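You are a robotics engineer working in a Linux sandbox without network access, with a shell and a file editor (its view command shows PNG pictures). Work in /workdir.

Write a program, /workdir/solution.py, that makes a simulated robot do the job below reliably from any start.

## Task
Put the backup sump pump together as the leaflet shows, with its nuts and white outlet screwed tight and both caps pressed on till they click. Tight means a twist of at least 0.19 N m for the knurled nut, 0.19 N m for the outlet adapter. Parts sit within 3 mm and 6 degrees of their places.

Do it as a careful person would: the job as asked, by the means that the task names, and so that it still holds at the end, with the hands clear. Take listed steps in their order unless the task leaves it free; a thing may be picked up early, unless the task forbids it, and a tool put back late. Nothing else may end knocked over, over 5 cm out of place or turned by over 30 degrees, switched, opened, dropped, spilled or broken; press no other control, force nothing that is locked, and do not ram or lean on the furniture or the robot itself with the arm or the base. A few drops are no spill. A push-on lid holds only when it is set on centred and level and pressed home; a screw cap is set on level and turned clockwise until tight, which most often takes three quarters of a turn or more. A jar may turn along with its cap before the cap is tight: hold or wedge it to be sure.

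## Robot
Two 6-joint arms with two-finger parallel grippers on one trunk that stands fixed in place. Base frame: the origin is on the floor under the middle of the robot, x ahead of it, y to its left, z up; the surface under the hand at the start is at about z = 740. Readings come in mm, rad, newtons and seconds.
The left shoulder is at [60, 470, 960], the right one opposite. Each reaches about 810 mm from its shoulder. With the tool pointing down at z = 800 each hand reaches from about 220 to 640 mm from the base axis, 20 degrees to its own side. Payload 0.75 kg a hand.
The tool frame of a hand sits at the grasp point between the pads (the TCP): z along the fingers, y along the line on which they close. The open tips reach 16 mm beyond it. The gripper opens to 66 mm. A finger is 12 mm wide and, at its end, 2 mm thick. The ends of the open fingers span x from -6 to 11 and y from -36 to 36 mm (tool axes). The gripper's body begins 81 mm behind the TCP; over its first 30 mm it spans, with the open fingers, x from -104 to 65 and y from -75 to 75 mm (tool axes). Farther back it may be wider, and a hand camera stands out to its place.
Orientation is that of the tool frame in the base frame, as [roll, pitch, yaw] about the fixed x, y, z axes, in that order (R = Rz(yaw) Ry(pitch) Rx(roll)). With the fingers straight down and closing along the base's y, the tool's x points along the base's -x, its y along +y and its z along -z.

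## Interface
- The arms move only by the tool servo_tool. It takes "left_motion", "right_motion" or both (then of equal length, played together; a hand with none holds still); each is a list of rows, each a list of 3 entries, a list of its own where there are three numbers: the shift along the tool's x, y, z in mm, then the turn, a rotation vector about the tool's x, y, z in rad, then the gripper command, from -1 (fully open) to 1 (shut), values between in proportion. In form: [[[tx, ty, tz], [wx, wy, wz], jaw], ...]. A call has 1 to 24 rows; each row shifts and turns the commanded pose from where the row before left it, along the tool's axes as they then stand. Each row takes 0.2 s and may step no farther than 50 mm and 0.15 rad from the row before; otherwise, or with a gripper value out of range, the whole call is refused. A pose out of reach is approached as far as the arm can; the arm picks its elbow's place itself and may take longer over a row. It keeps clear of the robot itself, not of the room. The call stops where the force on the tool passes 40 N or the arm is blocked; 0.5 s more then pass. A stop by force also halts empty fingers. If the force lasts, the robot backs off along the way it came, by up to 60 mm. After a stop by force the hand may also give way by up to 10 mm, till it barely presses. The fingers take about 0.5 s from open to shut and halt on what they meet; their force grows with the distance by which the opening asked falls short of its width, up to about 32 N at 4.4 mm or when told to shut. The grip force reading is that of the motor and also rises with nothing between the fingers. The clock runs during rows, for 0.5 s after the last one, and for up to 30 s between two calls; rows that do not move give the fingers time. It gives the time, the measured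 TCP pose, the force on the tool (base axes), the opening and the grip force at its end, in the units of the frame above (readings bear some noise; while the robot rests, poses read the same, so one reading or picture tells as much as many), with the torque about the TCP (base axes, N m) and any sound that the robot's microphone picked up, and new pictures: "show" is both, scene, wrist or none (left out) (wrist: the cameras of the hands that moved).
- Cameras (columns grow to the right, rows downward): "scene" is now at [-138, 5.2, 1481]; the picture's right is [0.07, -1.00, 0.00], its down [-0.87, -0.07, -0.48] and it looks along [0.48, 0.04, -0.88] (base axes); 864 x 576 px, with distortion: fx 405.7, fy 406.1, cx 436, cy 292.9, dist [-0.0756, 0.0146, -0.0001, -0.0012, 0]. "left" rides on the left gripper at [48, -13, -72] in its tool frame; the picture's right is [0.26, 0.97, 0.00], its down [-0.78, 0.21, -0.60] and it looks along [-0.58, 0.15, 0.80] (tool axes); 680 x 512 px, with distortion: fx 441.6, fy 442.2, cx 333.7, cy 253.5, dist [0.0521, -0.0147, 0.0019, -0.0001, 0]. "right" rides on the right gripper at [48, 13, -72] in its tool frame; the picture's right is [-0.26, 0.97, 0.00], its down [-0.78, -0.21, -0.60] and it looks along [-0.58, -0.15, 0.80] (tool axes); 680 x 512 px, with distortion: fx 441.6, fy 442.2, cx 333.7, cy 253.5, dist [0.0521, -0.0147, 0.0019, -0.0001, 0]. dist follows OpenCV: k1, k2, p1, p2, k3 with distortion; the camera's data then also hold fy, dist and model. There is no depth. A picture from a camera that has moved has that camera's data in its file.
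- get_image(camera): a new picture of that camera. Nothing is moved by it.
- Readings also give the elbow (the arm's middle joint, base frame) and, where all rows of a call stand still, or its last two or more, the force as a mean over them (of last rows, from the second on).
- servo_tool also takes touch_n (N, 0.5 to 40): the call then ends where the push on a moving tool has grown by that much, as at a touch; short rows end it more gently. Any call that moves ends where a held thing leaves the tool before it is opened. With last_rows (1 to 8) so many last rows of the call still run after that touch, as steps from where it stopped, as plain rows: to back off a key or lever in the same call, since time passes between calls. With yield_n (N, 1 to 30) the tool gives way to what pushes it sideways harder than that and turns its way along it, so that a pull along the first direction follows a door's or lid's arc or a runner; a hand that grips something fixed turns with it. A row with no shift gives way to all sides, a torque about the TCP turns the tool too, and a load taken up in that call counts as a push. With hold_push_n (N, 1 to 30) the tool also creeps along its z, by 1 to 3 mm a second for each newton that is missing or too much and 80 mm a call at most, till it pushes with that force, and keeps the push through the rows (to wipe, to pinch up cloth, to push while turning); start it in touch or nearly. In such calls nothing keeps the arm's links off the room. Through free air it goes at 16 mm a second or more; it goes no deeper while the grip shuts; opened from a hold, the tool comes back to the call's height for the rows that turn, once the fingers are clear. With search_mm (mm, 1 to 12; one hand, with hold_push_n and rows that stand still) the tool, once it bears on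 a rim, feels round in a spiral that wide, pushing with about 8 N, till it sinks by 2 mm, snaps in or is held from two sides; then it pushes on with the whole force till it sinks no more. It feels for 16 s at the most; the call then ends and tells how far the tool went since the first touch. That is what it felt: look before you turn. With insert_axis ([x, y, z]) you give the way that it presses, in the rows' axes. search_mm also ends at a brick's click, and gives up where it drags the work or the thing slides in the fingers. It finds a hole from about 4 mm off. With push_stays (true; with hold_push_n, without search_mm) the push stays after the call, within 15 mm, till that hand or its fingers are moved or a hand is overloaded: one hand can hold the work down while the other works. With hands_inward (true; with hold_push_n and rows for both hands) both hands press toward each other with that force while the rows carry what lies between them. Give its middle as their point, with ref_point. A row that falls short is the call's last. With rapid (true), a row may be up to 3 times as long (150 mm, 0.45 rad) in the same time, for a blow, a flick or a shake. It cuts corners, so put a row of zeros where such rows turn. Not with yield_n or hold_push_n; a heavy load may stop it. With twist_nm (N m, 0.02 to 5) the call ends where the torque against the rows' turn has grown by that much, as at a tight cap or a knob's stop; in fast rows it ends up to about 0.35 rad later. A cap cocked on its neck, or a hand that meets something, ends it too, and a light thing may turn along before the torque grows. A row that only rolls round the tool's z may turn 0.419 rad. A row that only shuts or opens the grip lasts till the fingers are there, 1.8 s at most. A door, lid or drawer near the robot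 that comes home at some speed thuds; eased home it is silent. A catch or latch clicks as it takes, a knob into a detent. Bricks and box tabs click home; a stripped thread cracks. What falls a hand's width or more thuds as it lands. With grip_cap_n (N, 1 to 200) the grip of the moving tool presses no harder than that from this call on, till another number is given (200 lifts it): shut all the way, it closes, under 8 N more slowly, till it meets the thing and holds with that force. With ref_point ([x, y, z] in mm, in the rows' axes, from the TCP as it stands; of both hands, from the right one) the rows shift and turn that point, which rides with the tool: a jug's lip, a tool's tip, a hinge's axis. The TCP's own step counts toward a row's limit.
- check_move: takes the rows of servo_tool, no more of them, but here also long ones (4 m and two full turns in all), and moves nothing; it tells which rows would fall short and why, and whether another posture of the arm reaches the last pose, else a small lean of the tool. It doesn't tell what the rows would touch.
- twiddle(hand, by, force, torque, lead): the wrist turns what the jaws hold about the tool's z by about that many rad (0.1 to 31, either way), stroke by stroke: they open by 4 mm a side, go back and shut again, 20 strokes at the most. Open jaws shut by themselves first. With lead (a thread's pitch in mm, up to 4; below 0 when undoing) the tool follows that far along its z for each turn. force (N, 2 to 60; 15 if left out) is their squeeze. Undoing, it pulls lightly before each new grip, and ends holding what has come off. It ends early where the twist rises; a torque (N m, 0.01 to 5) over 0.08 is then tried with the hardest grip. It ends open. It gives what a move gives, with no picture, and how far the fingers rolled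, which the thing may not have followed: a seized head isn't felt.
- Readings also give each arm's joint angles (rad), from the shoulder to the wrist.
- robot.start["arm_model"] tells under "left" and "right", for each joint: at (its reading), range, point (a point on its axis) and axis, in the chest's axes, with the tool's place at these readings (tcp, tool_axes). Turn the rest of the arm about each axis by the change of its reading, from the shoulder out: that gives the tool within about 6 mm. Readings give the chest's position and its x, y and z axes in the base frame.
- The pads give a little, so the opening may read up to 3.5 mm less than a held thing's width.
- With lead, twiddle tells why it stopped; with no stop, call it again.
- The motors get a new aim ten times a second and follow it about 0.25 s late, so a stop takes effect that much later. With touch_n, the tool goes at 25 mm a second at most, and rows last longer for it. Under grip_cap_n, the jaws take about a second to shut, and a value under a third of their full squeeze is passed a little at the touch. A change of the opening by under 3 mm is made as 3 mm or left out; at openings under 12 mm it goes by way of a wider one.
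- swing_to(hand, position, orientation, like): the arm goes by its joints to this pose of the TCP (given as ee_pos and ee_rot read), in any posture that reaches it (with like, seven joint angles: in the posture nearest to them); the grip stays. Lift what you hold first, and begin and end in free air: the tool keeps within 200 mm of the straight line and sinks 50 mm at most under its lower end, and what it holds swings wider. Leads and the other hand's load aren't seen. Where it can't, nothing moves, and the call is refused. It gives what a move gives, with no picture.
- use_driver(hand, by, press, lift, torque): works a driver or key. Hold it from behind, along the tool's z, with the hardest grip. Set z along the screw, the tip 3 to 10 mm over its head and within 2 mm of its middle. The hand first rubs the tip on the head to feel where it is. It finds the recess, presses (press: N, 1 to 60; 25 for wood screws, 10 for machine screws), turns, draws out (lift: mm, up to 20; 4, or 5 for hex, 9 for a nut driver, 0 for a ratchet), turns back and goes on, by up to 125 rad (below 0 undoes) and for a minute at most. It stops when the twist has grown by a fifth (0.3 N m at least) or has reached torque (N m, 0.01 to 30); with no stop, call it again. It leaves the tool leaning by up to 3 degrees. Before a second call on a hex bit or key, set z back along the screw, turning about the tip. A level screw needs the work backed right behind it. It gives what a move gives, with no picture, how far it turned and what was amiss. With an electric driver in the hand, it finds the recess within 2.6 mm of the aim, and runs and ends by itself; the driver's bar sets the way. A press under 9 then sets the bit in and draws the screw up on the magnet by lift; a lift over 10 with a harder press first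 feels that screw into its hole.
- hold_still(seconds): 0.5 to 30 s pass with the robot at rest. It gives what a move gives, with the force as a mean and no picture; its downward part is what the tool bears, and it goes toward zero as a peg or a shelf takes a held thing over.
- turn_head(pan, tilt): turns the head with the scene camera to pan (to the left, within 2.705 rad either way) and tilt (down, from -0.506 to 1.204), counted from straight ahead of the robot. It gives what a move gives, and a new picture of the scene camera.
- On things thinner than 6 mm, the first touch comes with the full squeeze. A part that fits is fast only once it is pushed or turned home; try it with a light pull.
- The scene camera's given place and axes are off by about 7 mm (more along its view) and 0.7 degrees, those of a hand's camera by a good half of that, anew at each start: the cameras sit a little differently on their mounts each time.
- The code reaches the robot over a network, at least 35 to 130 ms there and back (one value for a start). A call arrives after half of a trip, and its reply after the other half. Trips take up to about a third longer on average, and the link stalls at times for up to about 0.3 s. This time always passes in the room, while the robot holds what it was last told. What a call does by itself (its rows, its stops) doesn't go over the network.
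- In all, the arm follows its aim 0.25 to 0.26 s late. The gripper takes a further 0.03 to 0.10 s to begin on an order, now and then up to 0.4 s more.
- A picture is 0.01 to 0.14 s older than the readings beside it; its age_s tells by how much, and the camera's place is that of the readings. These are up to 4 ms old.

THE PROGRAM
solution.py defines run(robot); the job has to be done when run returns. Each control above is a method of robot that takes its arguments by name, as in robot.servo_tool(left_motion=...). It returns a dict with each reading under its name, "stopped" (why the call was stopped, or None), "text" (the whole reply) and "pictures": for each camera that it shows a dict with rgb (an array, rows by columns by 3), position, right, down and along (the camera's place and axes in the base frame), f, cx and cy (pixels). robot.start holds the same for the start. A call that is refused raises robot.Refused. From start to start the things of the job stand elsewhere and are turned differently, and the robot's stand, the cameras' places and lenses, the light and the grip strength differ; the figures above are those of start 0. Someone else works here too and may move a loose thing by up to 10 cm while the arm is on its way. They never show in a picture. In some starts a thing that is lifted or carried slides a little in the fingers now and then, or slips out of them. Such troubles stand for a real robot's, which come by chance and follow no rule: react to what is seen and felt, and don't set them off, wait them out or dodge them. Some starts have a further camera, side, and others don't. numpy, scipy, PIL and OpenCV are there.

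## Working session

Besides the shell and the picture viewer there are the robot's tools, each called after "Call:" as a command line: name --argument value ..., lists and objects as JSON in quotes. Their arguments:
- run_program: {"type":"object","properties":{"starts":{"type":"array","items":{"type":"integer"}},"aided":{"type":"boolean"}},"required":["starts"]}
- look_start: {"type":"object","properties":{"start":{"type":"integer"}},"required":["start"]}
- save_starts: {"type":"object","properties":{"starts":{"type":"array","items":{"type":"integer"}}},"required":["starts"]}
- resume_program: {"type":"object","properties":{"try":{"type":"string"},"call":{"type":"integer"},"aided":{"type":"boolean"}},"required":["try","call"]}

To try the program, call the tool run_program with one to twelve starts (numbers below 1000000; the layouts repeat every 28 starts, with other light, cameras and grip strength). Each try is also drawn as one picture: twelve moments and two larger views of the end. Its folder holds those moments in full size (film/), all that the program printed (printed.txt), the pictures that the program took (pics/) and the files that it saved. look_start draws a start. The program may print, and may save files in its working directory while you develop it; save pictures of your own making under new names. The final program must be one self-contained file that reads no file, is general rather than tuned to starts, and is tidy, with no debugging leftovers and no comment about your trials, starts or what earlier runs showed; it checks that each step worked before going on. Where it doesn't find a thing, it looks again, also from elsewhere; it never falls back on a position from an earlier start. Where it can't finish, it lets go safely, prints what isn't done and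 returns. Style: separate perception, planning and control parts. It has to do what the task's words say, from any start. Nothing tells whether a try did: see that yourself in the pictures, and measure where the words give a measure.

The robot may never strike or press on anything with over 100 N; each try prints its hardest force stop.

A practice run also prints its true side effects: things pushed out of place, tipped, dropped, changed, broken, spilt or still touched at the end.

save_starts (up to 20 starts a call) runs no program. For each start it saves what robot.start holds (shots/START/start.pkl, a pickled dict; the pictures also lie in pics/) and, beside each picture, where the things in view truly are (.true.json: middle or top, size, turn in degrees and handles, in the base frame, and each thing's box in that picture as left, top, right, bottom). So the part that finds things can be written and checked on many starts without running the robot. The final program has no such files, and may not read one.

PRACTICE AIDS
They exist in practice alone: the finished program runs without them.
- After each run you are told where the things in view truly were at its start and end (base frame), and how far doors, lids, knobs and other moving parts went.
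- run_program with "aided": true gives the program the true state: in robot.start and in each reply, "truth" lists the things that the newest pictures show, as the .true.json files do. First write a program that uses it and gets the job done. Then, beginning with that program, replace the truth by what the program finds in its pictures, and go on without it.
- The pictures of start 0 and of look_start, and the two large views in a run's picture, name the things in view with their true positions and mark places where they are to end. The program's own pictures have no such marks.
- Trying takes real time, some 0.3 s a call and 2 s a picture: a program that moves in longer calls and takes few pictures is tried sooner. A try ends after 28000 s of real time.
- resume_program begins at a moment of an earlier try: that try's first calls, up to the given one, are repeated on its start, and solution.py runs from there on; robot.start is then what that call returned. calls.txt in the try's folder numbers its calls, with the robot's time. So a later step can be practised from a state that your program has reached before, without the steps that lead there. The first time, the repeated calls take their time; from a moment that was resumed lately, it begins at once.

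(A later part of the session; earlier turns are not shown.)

```bash
cd /workdir/dev/src; sed -n 1,300p 50_plan.py
```

```text
# ======================================================================================
# Planning: holds, free space and paths
# ======================================================================================

JOINT_LOW = np.array([-2.9, -1.6, 0.0, -2.8, 0.18, -2.9])
JOINT_HIGH = np.array([2.9, 1.29, 2.9, 2.8, 2.1, 2.9])
LOWEST_SHOULDER, LEAST_BEND = 1.2, 0.28
EASY_TORQUE, LIFTING_TORQUE = 11.5, 12.7
DECK = (178.0, 885.0)
LEANS = np.radians([0, 10, 19, 27, 34, 41, 48, 54, -15, -30, -45])
SPINS = turn(Z, np.arange(24) * np.pi / 12)


@dataclass
class Grip:
    """The fingers meet a part this high, this far from their tips and this far from its axis.

    A part that is to be handed over may be taken at one of the lower heights. To be turned over, it is taken at the
    shallow height and depth, which leave room for the fingertips whichever way it rests.
    """
    width: float
    height: float
    depth: float
    offset: float = 0.0
    play: float = 20.0
    lower: tuple = ()
    shallow: tuple = ()
    widest: float = 0.0
    mass: float = 0.0

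    @property
    def opening(self):
        return min(self.width + self.play, OPEN)

    def fits(self, width):
        """Whether fingers that have shut to this width hold the part."""
        return self.width - 5 < width < max(self.width, self.widest) + 3

    def holds(self, leans=LEANS, spins=SPINS, height=None, depth=None, tilt=0.0):
        """Tool poses in the part's frame, for each lean and side and for each spin about the part's axis."""
        pinch = shift((depth or self.depth) * UP - PAD_TIP)
        sides = (self.offset, -self.offset) if self.offset else (0,)
        return np.array([spins @ shift((0, y, height or self.height)) @ turn(X, -np.sign(y) * tilt) @ pointing(0, lean) @ pinch
                         for lean in leans for y in sides])


GRIPS = {
    'housing': Grip(35, 35, 9, offset=58.5, play=18),
    'shaft': Grip(8, 68, 7, play=18, lower=(28,), shallow=(28, 3.5)),
    'impeller': Grip(24, 40, 10, shallow=(36, 5)),
    'ring': Grip(7.3, 4, 3.5, offset=49.3, play=16),
    'motor': Grip(56, 45, 13, mass=0.72),
    'nut': Grip(24.4, 11.5, 5.5, shallow=(9.5, 3.5)),
    'poppet': Grip(11.8, 33, 5.5, shallow=(25, 3.5)),
    'adapter': Grip(43, 37, 9, shallow=(15, 6), widest=51.6),
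    'riser': Grip(33.4, 62, 13, lower=(22,), shallow=(45, 8)),
    'rod': Grip(8, 118, 11, lower=(52, 76), shallow=(76, 3.5)),
    'bumper': Grip(22, 9, 5.5, shallow=(8, 3.5)),
    'float': Grip(48, 33, 11, shallow=(28, 7)),
    'cap': Grip(49.4, 10.5, 6.5, shallow=(9.5, 4)),
    'stop': Grip(20.8, 10.5, 6.5, shallow=(9.5, 3.5)),
}


def part_spheres(shape, pose):
    """Small spheres on the rims of a part's solids."""
    points = [(x, y, z) + radius * direction for x, y, _, radius, low, high in shape.solids
              for z in np.linspace(low, high, 2 + int((high - low) / 25))
              for direction in heading(np.linspace(0, 2 * np.pi, 4 + int(radius / 3), endpoint=False))]
    return np.c_[carry(pose, np.array(points)), np.zeros(len(points))]


def footprint(shape, pose):
    """Discs (x, y, top, radius) that cover a body as seen from above."""
    top = carry(pose, shape.hull)[:, Z].max()
    return [(*spot(pose, (x, y, z))[:2], top if lies(pose) else pose[2, 3] + high, radius)
            for x, y, _, radius, low, high in shape.solids
            for z in np.linspace(low, high, 1 + lies(pose) * int(2 + (high - low) / 25))]


def padded(spheres):
    """Radii of a hand's spheres, with an allowance that grows away from the fingertips."""
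    return spheres[:, 3] + 0.035 * norm(spheres[:, :3] - FINGERTIP * UP)


class Space:
    """What a hand has to keep clear of: bodies (shape, pose), and the other hand if that is named."""

    def __init__(self, world, bench, but=(), extra=(), other=None):
        self.world, self.bench, self.other = world, bench, other
        self.bodies = [(thing.shape, thing.pose) for thing in world.known(but) if not thing.in_hand] + list(extra)

    def distance(self, points, limit=70.0):
        """Signed distance of points from all things, the bench top, the tall furniture and the robot's deck."""
        x, _, z = points.T
        nearest = np.minimum(z - TABLE + 3, corner_distance(x - DECK[0], z - DECK[1]))
        nearest = np.minimum(nearest, self.bench.at(self.bench.room, points))
        for shape, pose in self.bodies:
            hull = carry(pose, shape.hull)
            near = np.flatnonzero(((points > hull.min(0) - limit) & (points < hull.max(0) + limit)).all(1))
            nearest[near] = np.minimum(nearest[near], shape.distance(carry(inverse(pose), points[near])))
        if self.other:
            arm = self.world.arms[self.other]
            spheres, local = hand_spheres(self.other, arm.width), carry(inverse(arm.tool()), points)
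            near = np.flatnonzero(norm(local) < 300)
            nearest[near] = np.minimum(nearest[near], (cdist(local[near], spheres[:, :3]) - padded(spheres)).min(1))
        return nearest

    def clearance(self, tools, spheres):
        """The least gap of the spheres at each tool pose."""
        centres = carry(tools, spheres[:, :3])
        return (self.distance(centres.reshape(-1, 3)).reshape(centres.shape[:-1]) - padded(spheres)).min(-1)

    def posture_cost(self, hand, tools):
        """How awkward the arm is at each tool pose: much so if it would fall a little short, infinitely if far."""
        joints, bend = self.world.arms[hand].readings_for(tools)
        shoulder, forearm, wrist, roll = (joints[..., i] for i in (1, 3, 4, 5))
        cost = (6 * np.maximum(0, 0.6 - bend) + 50 * np.maximum(0, shoulder - 1.12) + 0.5 * forearm ** 2 + 0.12 * roll ** 2
                + 2 * np.maximum(0, 0.8 - wrist) + 15 * np.maximum(0, 0.42 - wrist) + 1.2 * tilt_of(tools @ turn(Y, np.pi))
                + 12 * (shoulder > LOWEST_SHOULDER))
        reached = (bend > LEAST_BEND) & ((joints > JOINT_LOW) & (joints < JOINT_HIGH)).all(-1)
        return np.where(reached, cost, np.inf)

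    def cost(self, hand, tools, width, rise, mass=0.0):
        """Cost of being at each tool pose, and that much above it, with the fingers this wide; infinite if it can't be."""
        cost = np.maximum(self.posture_cost(hand, tools), self.posture_cost(hand, lift(rise) @ tools))
        if mass:
            cost += 2.5 * np.maximum(0, shoulder_torque(self.world.arms[hand].readings_for(tools)[0], mass) - EASY_TORQUE)
        reached = np.isfinite(cost)
        cost[reached] += gap_cost(self.clearance(tools[reached], hand_spheres(hand, width)))
        before_lens = np.c_[carry(nominal_mount(hand), np.outer((0, 12, 24), UP)), np.zeros(3)]
        cost[reached] += 0.5 * np.clip(10 - self.clearance(tools[reached], before_lens), 0, 15)
        return cost

    def taking_cost(self, hand, tools, grip):
        """Cost of coming to each tool pose along the fingers' line, and of lifting a part from there."""
        cost = self.cost(hand, tools, grip.opening, 40, grip.mass)
        leaning = np.isfinite(cost) & (tools[..., 2, 2] > -0.85)
        for back in (40, 80):
            cost[leaning] += gap_cost(self.clearance(tools[leaning] @ lift(-back), hand_spheres(hand, grip.opening))) / 2
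        return cost


def gap_cost(gap):
    return np.where(gap > 0.5, 0.35 * np.maximum(0, 7 - gap), 20 - 5 * gap) + np.where(gap > -2, 0, np.inf)


def cheapest(cost):
    return np.unravel_index(np.argmin(cost), np.shape(cost))


def between(start, end, step, angle=0.1):
    """Poses along the straight way from one pose to another, without the first."""
    offset, twist = end[:3, 3] - start[:3, 3], to_twist(inverse(start) @ end)
    count = int(max(norm(offset) / step, norm(twist[3:]) / angle)) + 1
    return np.array([shift(offset * k) @ start @ from_twist(np.r_[0, 0, 0, twist[3:] * k])
                     for k in np.arange(1, count + 1) / count])


def within_reach(arm, tool):
    """A tool pose, drawn towards the shoulder as far as the arm needs."""
    inward = heading(bearing(SHOULDER[arm.hand] - spot(tool, (0, 0, -HAND_LENGTH))))
    options = shift(np.outer(np.arange(0, 200, 2.0), inward)) @ tool
    joints, bend = arm.readings_for(options)
    return options[np.argmax((bend > 0.6 * LEAST_BEND) & (joints[:, 1] < LOWEST_SHOULDER + 0.012))]


def plan_path(space, arm, goal, spheres):
    """Joint readings along a way to a tool pose: direct if that is clear, else up, over and down."""
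    start, best = arm.tool(), (-np.inf, None)
    for height in (0, 800, 830, 870, 910, 950, 1000, 1060):
        up, over = (within_reach(arm, lift(max(0.0, height - tool[2, 3])) @ tool) for tool in (start, goal))
        rising, sinking = (arm.readings_for(between(a, b, 25))[0] for a, b in ((start, up), (over, goal)))
        first, last = rising[-1], arm.readings_for(over)[0]
        count = int(np.abs((last - first) * (1.6, 1.6, 1.2, 1, 1, 0.8)).max() / 0.05) + 1
        joints = np.vstack([rising, np.linspace(first, last, count + 1)[1:], sinking])
        joints[:, 4] = np.minimum(joints[:, 4], JOINT_HIGH[4] + 0.04)
        tools = arm.tool(joints)
        from_ends = np.minimum(norm(tools[:, :3, 3] - start[:3, 3]), norm(tools[:, :3, 3] - goal[:3, 3]))
        gaps = space.clearance(np.array([start, *tools]), spheres)
        wanted = np.minimum(min(gaps[0], gaps[-1]) - 2 + 0.12 * from_ends, 28)
        spare = (gaps[1:] - wanted).min()
        best = max(best, (spare, joints), key=lambda option: option[0])
        if spare >= 0:
            break
    return best[1]


FIRST_VIEWS = (((470, 300), 350, -0.1, 1.3), ((640, 220), 430, 0.2, 0.5), ((600, -50), 450, 0.3, -0.3),
               ((330, -50), 420, 0.0, 0.6), ((340, 170), 400, -0.25, -0.7))


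def viewing(hand, targets, distance, lean, spin):
    """Tool poses from which the hand's camera has these points in view, above the gap between the fingers."""
    sight = spot(nominal_mount(hand), unit(np.array([0, -0.25, 1])) * distance)
    return shift(targets) @ pointing(bearing(targets - SHOULDER[hand]), lean) @ turn(Z, spin * SIDE[hand]) @ shift(-sight)


def close_view(space, thing, hands, chance):
    """The hand and the tool pose for a close look at a part, one of the good ones by chance; None if no hand gets near it."""
    options = []
    for hand in hands:
        ways = list(itertools.product((180, 220, 270), (-0.3, 0.1, 0.4, 0.7), (-0.7, 0.0, 0.7, 1.3)))
        tools = np.array([viewing(hand, thing.middle, *way) for way in ways])
        eyes = (tools @ nominal_mount(hand))[:, :3, 3]
        sight = space.distance(np.linspace(thing.middle + 25 * UP, eyes, 12).reshape(-1, 3)).reshape(12, -1).min(0)
        cost = space.posture_cost(hand, tools) + 0.04 * np.array(ways)[:, 0] + 0.3 * np.maximum(0, 22 - sight)
        cost += chance.uniform(0, 3, len(cost))
        cost[space.clearance(tools, hand_spheres(hand, OPEN)) < 20] = np.inf
        options += [(cost.min(), hand, tools[cost.argmin()])] if np.isfinite(cost.min()) else []
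    return min(options, key=lambda option: option[0], default=[None] * 3)[1:]


def best_view(space, hand, window, interest):
    """The tool pose whose picture, masked like the window, shows most of what is of interest; and how much."""
    points, weights = space.bench.points[::4, ::4].reshape(-1, 3), interest[::4, ::4].ravel()
    points, weights = (values[weights > 0.02 * weights.max()] for values in (points, weights))
    targets = space.bench.points[8::14, 8::14].reshape(-1, 3)
    ways = itertools.product((300, 400), (-0.3, 0.1, 0.5), (-0.7, 0.3, 1.3))
    tools = np.concatenate([viewing(hand, targets, *way) for way in ways])
    tools = tools[space.posture_cost(hand, tools) < 3]
    tools = tools[space.clearance(tools, hand_spheres(hand, OPEN)) > 25]
    gains = well_shown(window, carry(inverse(tools @ nominal_mount(hand)), points)) @ weights
    return gains.max(), tools[gains.argmax()]


# ======================================================================================
# Planning: how each part gets to its seat
# ======================================================================================

RESTAGING, HANDING_OVER = 5.0, 7.0
STROKE_STEP = np.radians(5)
MEETING_PLACE = np.array([370.0, 0.0, 990.0])


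@dataclass
class Seat:
    """A part's place in the frame of the part that takes it, with heights above that place.

    At the entry the two parts first meet, and at the release the fingers let go. A part with a pitch is then screwed
    down, and one that clicks is pressed on.
    """
    name: str
    base: str
    place: tuple
    entry: float
    release: float = 0.0
    pitch: float = 0.0
    clicks: bool = False


SEATS = [
    Seat('shaft', 'housing', (0, 0, 6), 18), Seat('impeller', 'shaft', (0, 0, 18), 58),
    Seat('ring', 'housing', (0, 0, 46), 4, 4), Seat('motor', 'housing', (0, 0, 52), 32),
    *[Seat('nut', 'housing', (x, y, 72), 12, 6, pitch=1.0) for x, y in STUDS],
    Seat('poppet', 'housing', (*OUTLET, 36), 18), Seat('adapter', 'housing', (*OUTLET, 50), 12, 7, pitch=2.2),
    Seat('riser', 'adapter', (0, 0, 25), 22), Seat('rod', 'housing', (*SOCKET, 8), 22),
    Seat('bumper', 'rod', (0, 0, 22), 113, 4), Seat('float', 'rod', (0, 0, 36), 99),
    Seat('cap', 'motor', (0, 0, 62), 11, 3, clicks=True), Seat('stop', 'rod', (0, 0, 125), 10, 2, clicks=True),
]


@dataclass
class Leg:
    """One carry of a part: the hand, its pose in the part's frame, and where to: 'goal', 'bench' or 'hand'."""
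    cost: float
    hand: str = None
    hold: np.ndarray = None
    to: str = 'goal'
    site: np.ndarray = None


def blindness(hand, name, holds):
    """Cost of holds in which the camera misses the part's foot, or sees a dark part against the room rather than the bench."""
    cameras = holds @ nominal_mount(hand)
    _, y, z = np.moveaxis(inverse(cameras)[..., :3, 3], -1, 0)
    elevation, off_plumb = np.arctan2(-y, z), np.pi - tilt_of(cameras)
    poor, blind = (elevation < 0.3) | (elevation > 0.55), (elevation < 0.17) | (elevation > 0.7)
    return (8 * np.clip(np.abs(elevation) - 0.42, 0, 0.3) + (name in IN_RACK) * (2 * poor + 14 * blind)
            + (name in ('bumper', 'cap')) * 14 * np.maximum(0, off_plumb - 1.04))


def delivery_costs(space, thing, goal, rise):
    """For each hand and each of a part's usual holds, the cost of bringing the part down to a goal."""
    grip = GRIPS[thing.name]
    holds = grip.holds()
    costs = np.array([space.cost(hand, goal @ holds, grip.width + 8, rise, grip.mass) + blindness(hand, thing.name, holds[:, :1])
                      for hand in SIDE])
    return np.broadcast_to(costs.min(-1, keepdims=True), costs.shape) if thing.shape.round else costs


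def first_leg(holds, taking, to_go, sites, tables, last='goal', ends=()):
    """The first carry of the cheapest route, given for each hand and hold the costs of taking a part and of its last carry.

    On the way it may be set down at sites, which have such a table of costs each. The route may also stop at the
    first sites, the ends.
    """
    target = np.full(to_go.shape, -1)
```

```bash
cd /workdir/dev/src; sed -n 300,579p 50_plan.py
```

```text
    target = np.full(to_go.shape, -1)
    for _ in range(4 * bool(sites)):
        remaining = (tables + to_go).min((1, 2, 3), keepdims=True)
        remaining[:len(ends)] = 0
        onward = tables + remaining + RESTAGING
        target, to_go = np.where(onward.min(0) < to_go, onward.argmin(0), target), np.minimum(onward.min(0), to_go)
    best = cheapest(taking + to_go)
    index = np.broadcast_to(target, taking.shape)[best]
    return Leg((taking + to_go)[best], list(SIDE)[best[0]], holds[best[1:]], *([last] if index < 0 else ['bench', sites[index]]))


def plan_leg(space, thing, to_go, spots=()):
    """The first carry of the cheapest route to a goal, by way of free spots on the bench if that is cheaper."""
    grip = GRIPS[thing.name]
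    holds = grip.holds()

    def costs(site):
        return np.array([space.taking_cost(hand, site @ holds, grip) for hand in SIDE])

    taking = costs(thing.pose)
    if not len(spots) or (taking + to_go).min() <= to_go.min() + RESTAGING:
        return first_leg(holds, taking, to_go, [], None)
    tables = np.array([costs(site) for site in spots])
    if thing.shape.round:
        return first_leg(holds, taking, to_go, spots, tables.min(-1, keepdims=True))
    tables = np.array([np.roll(table, -k, -1) for table in tables for k in range(0, len(SPINS), 3)])
    return first_leg(holds, taking, to_go, [site @ spin for site in spots for spin in SPINS[::3]], tables)


def plan_meeting(space, thing, giver, given, to_go):
    """How the other hand takes a part out of the giver's hold: the cost, the part's pose in the air and the new hold."""
    grip, taker = GRIPS[thing.name], OTHER[giver]
    cost = to_go[list(SIDE).index(taker)]
    cost = (cost if thing.name in IN_RACK else np.minimum(cost, 2 * RESTAGING + 4 * np.abs(LEANS)[:, None])).ravel()
    holds, cost = grip.holds().reshape(-1, 4, 4)[np.isfinite(cost)], cost[np.isfinite(cost)]
    giving, taking = hand_spheres(giver, grip.width + 12), hand_spheres(taker, grip.opening)
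    gaps = np.full(len(holds), np.inf)
    for giver_back, taker_back in ((0, 0), (0, 25), (0, 55), (25, 0), (55, 0)):
        centres = carry(holds @ lift(-taker_back), taking[:, :3]).reshape(-1, 3)
        distances = cdist(centres, carry(given @ lift(-giver_back), giving[:, :3])) - padded(giving)
        gaps = np.minimum(gaps, (distances.min(1).reshape(len(holds), len(taking)) - padded(taking)).min(1))
    cost = cost + gap_cost(gaps - 2)
    best = np.argsort(cost)[:30]
    if not len(best) or np.isinf(cost[best[0]]):
        return np.inf, None, None
    aims = np.concatenate([pointing(np.arange(12) * np.pi / 6, lean) for lean in (0.25, 0.6, 0.95, 1.3)])
    tools = (shift(MEETING_PLACE) @ aims[:, None] @ SPINS[::2]).reshape(-1, 4, 4)
    tools = tools[space.posture_cost(giver, tools) < 5]
    takers = tools[:, None] @ inverse(given) @ holds[best]
    crossing = sum(np.maximum(0, 70 - SIDE[hand] * spot(poses, -HAND_LENGTH * UP)[..., 1])
                   for hand, poses in ((giver, tools[:, None]), (taker, takers)))
    total = (space.posture_cost(giver, tools)[:, None] + cost[best] + 0.05 * crossing
             + np.maximum(space.posture_cost(taker, takers), space.posture_cost(taker, takers @ lift(-70))))
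    offer, hold = cheapest(total)
    return total.min(), tools[offer] @ inverse(given), holds[best[hold]]


def plan_handover(space, thing, to_go):
    """The cheapest way to pick a part up so that the other hand can take it over."""
    grip, options = GRIPS[thing.name], []
    for hand, height in itertools.product(SIDE, grip.lower):
        holds = grip.holds(np.r_[LEANS, np.radians([64, 75])], height=height)
        costs = space.taking_cost(hand, thing.pose @ holds, grip)
        options += [(row.min(), hand, circuit[row.argmin()]) for row, circuit in zip(costs, holds) if np.isfinite(row.min())]
    legs = [Leg(cost + HANDING_OVER + plan_meeting(space, thing, hand, hold, to_go)[0], hand, hold, 'hand')
            for cost, hand, hold in options]
    return min(legs, key=lambda leg: leg.cost, default=Leg(np.inf))


def free_spots(space, thing, remoteness, count=8):
    """Poses on the bare bench top with room for the fingers, the least remote first."""
    points = space.bench.points[::3, ::3].reshape(-1, 3)
    points = points[space.bench.at(space.bench.bare, points) > thing.shape.radius + 14]
    for body in space.bodies:
        for x, y, top, radius in footprint(*body):
            points = points[norm(points[:, :2] - (x, y)) > radius + thing.shape.radius + 16 + 0.25 * min(top - TABLE, 160)]
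    spots = []
    while len(points) and len(spots) < count:
        spots.append(points[remoteness(points).argmin()])
        points = points[norm(points - spots[-1]) > 55]
    return [shift(place) for place in spots]


def lying_sites(space, thing, spots):
    """The poses at these spots in which a part has room to lie on its side."""
    def has_room(site):
        outline = carry(site, thing.shape.hull) * (1, 1, 0) + (TABLE + 40) * UP
        return space.bench.at(space.bench.bare, outline).min() > 14 and space.distance(outline).min() > 25

    return list(filter(has_room, (site @ spin @ rest for site in spots for spin in SPINS[::2] for rest in thing.rests[1:2])))


def plan_righting(space, thing, to_go, lay=False):
    """The first carry on the cheapest way to get a fallen part upright, onto the bench or into the other hand.

    With lay, the part is upright, and is to be laid down where it can later be righted.
    """
    grip = GRIPS[thing.name]
    holds = grip.holds(np.radians(np.arange(-175, 180, 10)), SPINS, *grip.shallow)

    def costs(site, most_askew=0.15):
        tools, cost = site @ holds, np.full((2, *holds.shape[:2]), np.inf)
        askew = np.abs(tools[..., 2, 1])
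        apt = (askew < most_askew) & (tools[..., 2, 2] < -0.3)
        cost[:, apt] = [space.taking_cost(hand, tools[apt], grip) + 20 * askew[apt] for hand in SIDE]
        return cost

    spots = free_spots(space, thing, lambda points: reach_to(points).max(0), 7)
    spots += free_spots(space, thing, lambda points: norm(points - thing.place) + reach_to(points).min(0), 2)
    ends = [] if thing.name in IN_RACK else spots
    sites, taking = ends + lying_sites(space, thing, spots), costs(thing.pose, 0.6)
    tables = np.array([costs(site).min(-1, keepdims=True) for site in sites]).reshape(-1, 2, len(holds), 1)
    passing = np.full(tables.shape[1:], np.inf)
    leg = first_leg(holds, taking, passing, sites, tables, ends=ends)
    if leg.cost < 30:
        return leg
    easy = np.minimum(tables.min(0, initial=np.inf), taking.min(-1, keepdims=True)) < 12
    for index, lean, _ in np.argwhere(easy):
        passing[index, lean] = HANDING_OVER + plan_meeting(space, thing, list(SIDE)[index], holds[lean, 0], to_go)[0]
    if lay and sites:
        remaining = (tables + passing).min((1, 2, 3))
        return first_leg(holds, taking, np.full(passing.shape, np.inf), sites, tables + remaining[:, None, None, None], ends=sites)
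    return Leg(np.inf) if lay else first_leg(holds, taking, passing, sites, tables, 'hand', ends)


def reach_to(points):
    """Level distances of points from the left and the right shoulder."""
    return np.array([norm((points - shoulder)[..., :2]) for shoulder in SHOULDER.values()])


def plan_route(space, thing, goal, rise):
    """The first carry on the cheapest of all routes to a goal."""
    to_go = delivery_costs(space, thing, goal, rise)
    if thing.fallen:
        leg = plan_righting(space, thing, to_go)
    else:
        spots = [] if thing.name in IN_RACK else free_spots(space, thing, lambda points: reach_to(points).max(0))
        leg = plan_leg(space, thing, to_go, spots)
        if leg.cost > to_go.min() + HANDING_OVER + 4:
            leg = min(leg, plan_handover(space, thing, to_go), key=lambda option: option.cost)
    note('leg', thing.name, leg.hand, leg.to, leg.cost, 'goal', to_go.min((1, 2)), 'lean', leg.hold is not None and np.degrees(np.pi - tilt_of(leg.hold)))
    return leg


def find_hindrance(world, bench, thing, goal, rise, cost):
    """The neighbour without which a part's route would cost much less; None if there is none."""
    neighbours = sorted((other for other in world.known([thing]) if other.loose), key=lambda other: norm(other.place - thing.place))
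    return next((other for other in neighbours[:3]
                 if plan_route(Space(world, bench, [other]), thing, goal, rise).cost < cost - 12), None)


def plan_push(space, thing):
    """The hand, and its pose in a part's frame, whose shut fingertips best press on the part's top."""
    holds = Grip(0, thing.shape.height, 0).holds(LEANS[:6])
    cost = np.array([space.cost(hand, thing.pose @ holds, 0, 30) + 4 * tilt_of(holds @ turn(Y, np.pi)) for hand in SIDE])
    best = cheapest(cost)
    return (list(SIDE)[best[0]], holds[best[1:]]) if np.isfinite(cost[best]) else (None, None)


def plan_slide(space, arm, thing):
    """The shift along the bench top that brings a heavy part to where the arm that holds it can lift it."""
    grip, tool = GRIPS[thing.name], arm.tool()
    spheres = np.vstack([hand_spheres(arm.hand, grip.width), part_spheres(thing.shape, thing.local)])
    directions = heading(bearing(SHOULDER[arm.hand] - thing.place) + np.radians(np.arange(-45, 46, 15)))
    offsets = directions[:, None] * np.arange(0, 200, 10.0)[:, None]
    tools = shift(offsets) @ tool
    gaps = space.clearance(lift(12) @ tools, spheres)
    free = np.minimum.accumulate(gaps, 1) > min(gaps[0, 0] - 1, 6)
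    cost = np.maximum(shoulder_torque(arm.readings_for(tools)[0], grip.mass), LIFTING_TORQUE) + 0.002 * norm(offsets)
    return offsets[cheapest(np.where(free, cost, np.inf))]


def best_spin(space, hand, thing, site, rise):
    """The turn about its axis with which a held part is best brought to a site; None if there is no way."""
    spins = turn(Z, np.arange(48) * np.pi / 24) if thing.shape.round else SPINS[:1]
    tools = site @ spins @ inverse(thing.local)
    cost = space.cost(hand, tools, GRIPS[thing.name].width + 8, rise) + 20 * np.abs(tools[:, 2, 1])
    return spins[cost.argmin()] if np.isfinite(cost.min()) else None


def plan_stroke(space, name, site):
    """The hand and the tool poses, in the site's frame, of the widest clockwise stroke on a screw part; and its cost."""
    grip, options = GRIPS[name], []
    holds = grip.holds(LEANS[:4], turn(Z, -np.arange(72) * STROKE_STEP)) @ shift((1.5, 0, 0))
    for hand, circuit in itertools.product(SIDE, holds):
        cost = space.cost(hand, site @ circuit, grip.width + 7, 15)
        order = np.roll(np.arange(len(circuit)), -cost.argmax())
        runs, count = ndimage.label(cost[order] < 5.5)
        for run in (order[runs == label] for label in range(1, count + 1)):
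            run = run[max(0, len(run) - 29) // 2:][:29]
            options.append((40 / len(run) + 0.5 * cost[run].mean() + 6 * tilt_of(circuit[0] @ turn(Y, np.pi)), hand, circuit[run]))
    return min(options, key=lambda option: option[0], default=(np.inf, None, None))


# ======================================================================================
# Planning: drawing the housing within reach
# ======================================================================================

TUG, TUG_SKEWS, TUG_REACH = 28.0, np.radians([-26, 0, 26]), 695.0
SCREW_REACH, CARRY_REACH = 580.0, 555.0


def plan_drag(world, bench, stuck=()):
    """The cheapest series of tugs (hand, direction, pose) on the housing, and the parts that are in its way.

    The housing is too heavy to lift, and a hand can only draw it roughly towards its own shoulder.
    """
    housing = world['housing']
    things = world.known([housing])
    discs = np.array([(x, y, TABLE, radius + (24 if thing.shape.radius < 45 else 8), index)
                      for index, thing in enumerate(things) for x, y, _, radius in footprint(thing.shape, thing.pose)]
                     + [(*bench.rest, 72, len(things))])
    prices = [np.inf if thing in stuck or thing.name in ('rack', 'ring', *IN_RACK) else 1.5 + 5 * GRIPS[thing.name].mass
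              for thing in things]
    prices, axes = prices + [np.inf], housing.pose[:3, :2]
    screws = np.vstack([STUDS, OUTLET]) @ axes.T

    def depths(place):
        local = (discs[:, :3] - place) @ axes
        return discs[:, 3] - housing.shape.distance(np.c_[local, np.full(len(local), 10.0)])

    def awkwardness(place):
        return ((np.maximum(0, reach_to(place + screws).min(0) - SCREW_REACH) ** 2).sum() / 150
                + np.maximum(0, reach_to(place).min(0) - 520) * 0.01
                + np.maximum(0, reach_to(place)[np.argmin(reach_to(world['motor'].place))] - CARRY_REACH) ** 2 / 200)

    allowed = np.maximum(depths(housing.place) + 1, 0)
    routes = [(0.0, housing.place, (), frozenset())]
    best = (awkwardness(housing.place), (), frozenset())
    for _ in range(10):
        onward = {}
        for (cost, place, tugs, blockers), hand, skew in itertools.product(routes, SIDE, TUG_SKEWS):
            direction = heading(bearing(SHOULDER[hand] - place) + skew)
            there = place + TUG * direction
            if norm((place - SHOULDER[hand])[:2]) > TUG_REACH or bench.at(bench.margin, there) < 80:
                continue
            met = frozenset(discs[depths(there) > allowed, 4].astype(int)) - blockers
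            cost += 0.4 + 0.3 * abs(skew) + sum(prices[index] for index in met) + 0.7 * bool(tugs and tugs[-1][0] != hand)
            cell = (hand, *np.rint(there[:2] / 12))
            if cost < min(best[0], onward.get(cell, (np.inf,))[0]):
                onward[cell] = (cost, there, tugs + ((hand, direction, shift(there - housing.place) @ housing.pose),), blockers | met)
        routes = list(onward.values())
        best = min([best] + [(cost + awkwardness(place), *rest) for cost, place, *rest in routes], key=lambda option: option[0])
    return best[1], [things[index] for index in best[2]]


def plan_removal(world, bench, thing, reserved, user):
    """The carry that takes a part to a near spot that is clear of reserved bodies and that a hand reaches easily."""
    if thing.fallen:
        return plan_righting(Space(world, bench, extra=reserved), thing, np.full((2, len(LEANS), len(SPINS)), np.inf))
    spots = free_spots(Space(world, bench, [thing], reserved), thing,
                       lambda points: norm(points - thing.place) + 3 * np.maximum(0, reach_to(points)[user] - 560), 6)
    space, legs = Space(world, bench), []
    for rank, site in enumerate(spots):
        site = site @ turn(Z, bearing(thing.pose[:3, 0]))
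        leg = plan_leg(space, thing, delivery_costs(Space(world, bench, [thing]), thing, site, 40))
        legs.append(Leg(leg.cost + 0.5 * rank, leg.hand, leg.hold, 'bench', site))
    return min(legs, key=lambda leg: leg.cost, default=Leg(np.inf))


def plan_clearing(world, bench, thing, tugs):
    """The carry that takes a part out of the housing's way, towards the hand that will need it."""
    seat = next(seat for seat in SEATS if seat.name == thing.name)
    way = [(SHAPES['housing'], shift(offset) @ pose) for _, _, pose in tugs for offset in 22 * heading(np.arange(4) * np.pi / 2)]
    tower = {'adapter': OUTLET, 'rod': SOCKET}.get(seat.base, seat.place[:2])
    return plan_removal(world, bench, thing, way, np.argmin(reach_to(spot(tugs[-1][2], (*tower, 0)))))


def plan_tug(space, hand, direction, last=None):
    """The hold on the chamber's wall for a tug in a direction, best like the last one; None if there is none."""
    housing, grip = space.world['housing'], GRIPS['housing']
    holds = np.concatenate([grip.holds(np.radians(np.arange(-30, 31, 10)), turn(Z, np.arange(48) * np.pi / 24), tilt=tilt)
                            for tilt in (0.07, 0.15)]).reshape(-1, 4, 4)
    tools = housing.pose @ holds
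    askew = 1 - unit((spot(tools, PAD_TIP) - housing.place) * (1, 1, 0)) @ direction
    cost = (space.cost(hand, tools, grip.opening, 40) + 14 * askew + 12 * np.abs(tools[:, 2, 1])
            + 4 * np.maximum(0, 1.1 - space.world.arms[hand].readings_for(tools)[1]))
    if last is not None:
        cost += 1.0 * (np.abs(holds - last).max((1, 2)) > 1e-6)
    return holds[cost.argmin()] if cost.min() < 20 else None
```

```bash
cd /workdir/dev/src; cat 60_control.py; cat ../y1.py; cat ../build.py; ls /workdir/runs | tail -30
```

```text
# ======================================================================================
# Control: the arms
# ======================================================================================

class Setback(Exception):
    """A step did not go as planned. The place, if one is given, has to be looked at anew."""

    def __init__(self, message, place=None):
        super().__init__(message)
        self.place = place


class DeadEnd(Exception):
    """The job can't go on."""


class Drive:
    """Aims an arm's soft joints past their sag and their friction, and learns both as it goes."""
    STIFFNESS = np.array([43, 265, 227, 10.4, 37, 10.4])
    SAG, SAG_PER_TORQUE = np.radians([(0, 0.05, 0.5, 0, 0, 0), (0, 0.135, 0, 0.5, 0.3, 0)])
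    SAG_PER_BURDEN = np.radians([0, 0.2, 0.24, 0.45, 0.15, 0])
    SLACK, SLACK_PER_TORQUE = np.radians([(0.11, 0.2, 0.39, 0.13, 0.19, 0.15), (0, 0.075, 0, 0, 0, 0)])
    # For each joint, the spread of its sag and of its slack: at first, and what a long move adds.
    DOUBT, DRIFT = np.radians([[(0.1, 0.05), (0.5, 0.15), (0.5, 0.12), (0.1, 0.08), (0.2, 0.06), (0.15, 0.06)],
                               [(0.05, 0.02), (0.1, 0.06), (0.12, 0.08), (0.08, 0.06), (0.1, 0.02), (0.08, 0.02)]])
    JITTER = np.radians([0.13, 0.18, 0.26, 0.2, 0.24, 0.22])

    def __init__(self):
        self.aim, self.told, self.adrift, self.stop, self.opening = None, None, True, '', OPEN
        self.way, self.idle, self.load, self.unloaded = np.ones(6), np.zeros(6), 0.0, None
        self.learnt, self.covariance = np.zeros((6, 2)), np.eye(2) * self.DOUBT[:, None] ** 2

    def lag(self, joints, way):
        """How far the joints rest from their aim after they have moved this way."""
        torques, burden = gravity_torques(joints), load_torques(joints, self.load)
        sag = self.SAG + self.SAG_PER_TORQUE * torques + self.SAG_PER_BURDEN * burden + self.learnt[:, 0]
        return sag - way * (self.SLACK + self.SLACK_PER_TORQUE * np.abs(torques + burden) + self.learnt[:, 1])

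    def at_ease(self, joints):
        """The aim at which the joints stay where they are and push on nothing."""
        return joints - (self.lag(joints, 1) + self.lag(joints, -1)) / 2

    def urged(self):
        """The way that each joint is pushed. One that has stood for a while is left at ease, where it doesn't creep."""
        return self.way * (self.idle < 3)

    def aims_for(self, start, path):
        ways, turning_point = [], start
        for joints in path:
            moves = np.abs(joints - turning_point) > np.radians(0.07)
            self.way = np.where(moves, np.sign(joints - turning_point), self.way)
            turning_point, self.idle = np.where(moves, joints, turning_point), np.where(moves, 0, self.idle + 1)
            ways.append(self.urged())
        return path - self.lag(path, np.array(ways))

    def bias_for(self, joints, force):
        """How far past their rest the joints are to be aimed for the fingertips to push with a force."""
        return force @ tip_motion(joints)[:3] / 1000 / self.STIFFNESS

    def bear(self, load):
        """Take up or give up a load in kg, after which the sag has to be learnt anew."""
        if load != self.load:
            self.unloaded = self.unloaded if self.load else self.learnt
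            self.load, self.learnt = load, self.unloaded
            self.covariance += np.eye(2) * (self.DOUBT[:, None] / 2) ** 2

    def learn(self, start, joints):
        """A Kalman step on the sag and the slack, by where a free move has left the joints."""
        self.covariance += np.eye(2) * self.DRIFT[:, None] ** 2 * np.minimum(1, np.abs(joints - start) / 0.17)[:, None, None]
        surprise = np.clip(joints - self.aim - self.lag(joints, self.urged()), -0.02, 0.02)
        telling = ((joints - start) * self.way > np.radians(0.1)) | (surprise * self.urged() < 0) | (np.abs(joints - start) > 0.1)
        effect = np.stack([np.ones(6), -self.way], -1)
        link = np.einsum('jab,jb->ja', self.covariance, effect)
        gain = link * (telling / ((link * effect).sum(1) + self.JITTER ** 2))[:, None]
        self.learnt = self.learnt + gain * surprise[:, None]
        self.covariance -= gain[:, :, None] * link[:, None]

    def row(self, pose=None):
        """A row of the servo tool that leads to a pose, rounded as the robot rounds it so that the next row makes up for that."""
        step = np.zeros(6) if pose is None else to_twist(inverse(self.told) @ pose)
        step = np.r_[step[:3].round(1), step[3:].round(4)]
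        self.told = self.told @ from_twist(step)
        return [step[:3].tolist(), step[3:].tolist(), float(np.clip(1 - 2 * self.opening / OPEN, -1, 1))]

    def rows_to(self, aims, pace):
        """Rows of the servo tool through these aims, with more put in where a step would be too long."""
        rows = []
        for aim in aims:
            for count in itertools.count(1):
                poses = link_frames(np.linspace(self.aim, aim, count + 1))[6]
                steps = np.array([to_twist(step) for step in inverse(poses[:-1]) @ poses[1:]])
                if norm(steps[:, :3]).max() < (10 if self.load else 49 * pace) and norm(steps[:, 3:]).max() < 0.147 * pace:
                    break
            rows += map(self.row, poses[1:])
            self.aim = aim
        return rows


class Rig:
    """The robot. Every reply goes into the world's estimate."""

    def __init__(self, robot, world):
        self.robot, self.world = robot, world
        self.drives = {hand: Drive() for hand in SIDE}
        self.clicks = 0
        self.read(robot.start)

    def read(self, reply):
        self.reply = reply
        self.clicks += bool(re.search('heard:.*(snap|click)', reply['text']))
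        hear(reply)  # dev
        for hand in SIDE:
            tool = shift(np.array(reply[hand + '_ee_pos']) - SHOULDER[hand])
            tool[:3, :3] = Rotation.from_euler('xyz', reply[hand + '_ee_rot']).as_matrix()
            self.world.moved(hand, joints_for(tool), reply[hand + '_gripper_width'])

    def anchor(self, hand):
        """Make the robot's aim a known one, where the arm now is."""
        drive, joints = self.drives[hand], self.world.arms[hand].joints
        drive.aim, drive.adrift = drive.at_ease(joints), False
        tool = shift(SHOULDER[hand]) @ link_frames(drive.aim)[6]
        try:
            self.read(self.robot.swing_to(hand=hand, position=tool[:3, 3].tolist(), like=list(self.reply[hand + '_joint angles']),
                                          orientation=Rotation.from_matrix(tool[:3, :3]).as_euler('xyz').tolist()))
            note('  anchor', self.reply['stopped'], np.degrees(self.world.arms[hand].joints - joints), 'F', self.reply[hand + '_ft_force'], 'M', self.reply[hand + '_moment'])
        except self.robot.Refused:
            note('REFUSED')
            drive.aim = joints
        drive.told = link_frames(drive.aim)[6]

    def play(self, hand, aims=(), opening=None, still=0, show=False, **options):
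        """Set the fingers to an opening, if one is given, and send the hand through the aims. False if it was stopped."""
        drive, rows = self.drives[hand], []
        if opening is not None:
            drive.opening = opening
            rows.append(drive.row())
        rows += drive.rows_to(aims, 3 if options.get('rapid') else 1) + [drive.row()] * still
        for first in range(0, len(rows), 24):
            shown = {'show': 'wrist'} if show and first + 24 >= len(rows) else {}
            try:
                self.read(self.robot.servo_tool(**{hand + '_motion': rows[first:first + 24]}, **shown, **options))
            except self.robot.Refused as refusal:
                self.anchor(hand)
                raise Setback(f'a move was refused ({refusal})')
            if self.reply['stopped'] or 'short' in self.reply['text'] or 'out of reach' in self.reply['text']:
                note('  stop', (self.reply['stopped'] or '')[:110] or self.reply['text'].split('\n')[-3:], 'F', self.reply[hand + '_ft_force'], 'M', self.reply[hand + '_moment'])
                drive.stop = self.reply['stopped'] or ''
                self.anchor(hand)
                drive.adrift = True
                return False
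        return True

    def stopped_by_friction(self, hand):
        """Whether the last stop was one by force of an arm so straight that its joints' friction reads as a large force."""
        return 'force' in self.drives[hand].stop and self.world.arms[hand].joints[2] < ELBOW_STRAIGHT + 0.8

    def follow(self, hand, path, free=True, **options):
        """Lead the joints along a path of readings. Only a free move tells about the sag and the friction."""
        drive, arm = self.drives[hand], self.world.arms[hand]
        start = arm.joints
        record = dict(hand=hand, start=arm.joints, aim0=drive.aim, way0=drive.way, path=path, learnt=drive.learnt.copy(), load=drive.load, free=free, still=options.get('still', 0), rapid=options.get('rapid'))  # dev
        done = self.play(hand, drive.aims_for(start, path), **options)
        drive_log(dict(record, done=done, aim=drive.aim, way=drive.way, end=arm.joints, reply={k: v for k, v in self.reply.items() if k.startswith(hand) or k == 'clock'}))  # dev
        if done and free:
            drive.learn(start, arm.joints)
        return done

    def glide(self, hand, tool, step=12.0, **options):
        """Move the tool straight to a pose, or as near as it reaches, by this many mm a row."""
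        arm = self.world.arms[hand]
        return self.follow(hand, arm.readings_for(between(arm.tool(), within_reach(arm, tool), step))[0], **options)

    def ease(self, hand, **options):
        """Stop pushing."""
        drive = self.drives[hand]
        self.play(hand, np.linspace(drive.aim, drive.at_ease(self.world.arms[hand].joints), 4)[1:], **options)

    def picture(self, hand):
        """The picture of the last reply, or a new one."""
        data = self.reply.get('pictures', {}).pop(hand, None) or self.robot.get_image(camera=hand)['pictures'][hand]
        return Picture(data)
def run(robot):
    robot=guard(robot,idle=400,total=4200)
    w,extra=begin(robot);steps=w.steps()
    first=extra.get('i',0)
    try:
        for i in range(first,len(steps)):
            s=steps[i];w.persist(*s);checkpoint(w,s[0].__name__+' '+(SEATS[s[1]].name if s[1:] else ''),i=i+1)
    except DeadEnd as e: note('GIVEN UP',e);print('given up',e)
    w.withdraw()
    note('== end')
"""python build.py [devscript|-]: joins src/*.py. With a dev script, that and devlib are appended to ../solution.py; '-' writes the final file."""
import sys,glob,re
txt=''.join(open(f).read() for f in sorted(glob.glob('/workdir/dev/src/*.py')))
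open('/workdir/dev/core.py','w').write(txt+'\n\ndef note(*a): pass\ndef wrap(a): return (a+np.pi)%(2*np.pi)-np.pi\ndef snap(*a): pass\ndef mark(*a): pass\ndef tell(*a): pass\ndef hear(*a): pass\ndef drive_log(*a): pass\n')
if len(sys.argv)>1:
    if sys.argv[1]=='-': txt=''.join(l for l in txt.splitlines(True) if not re.match(r'\s*(note|snap|tell|mark)\(',l) and not l.rstrip().endswith('# dev'))
    else: txt+='\n\n'+open('/workdir/dev/devlib.py').read()+'\n\n'+open(sys.argv[1]).read()
    open('/workdir/solution.py','w').write(txt)
047_start3
047_start8
047_start9
048_start11
048_start12
048_start13
048_start14
048_start15
048_start16
048_start17
048_start19
049_start14
049_start23
049_start25
049_start32
049_start46
049_start49
049_start52
049_start54
049_start55
050_start1000
050_start1001
050_start1002
050_start1003
050_start1004
050_start1005
050_start1006
050_start1007
050_start1008
050_start1009
```

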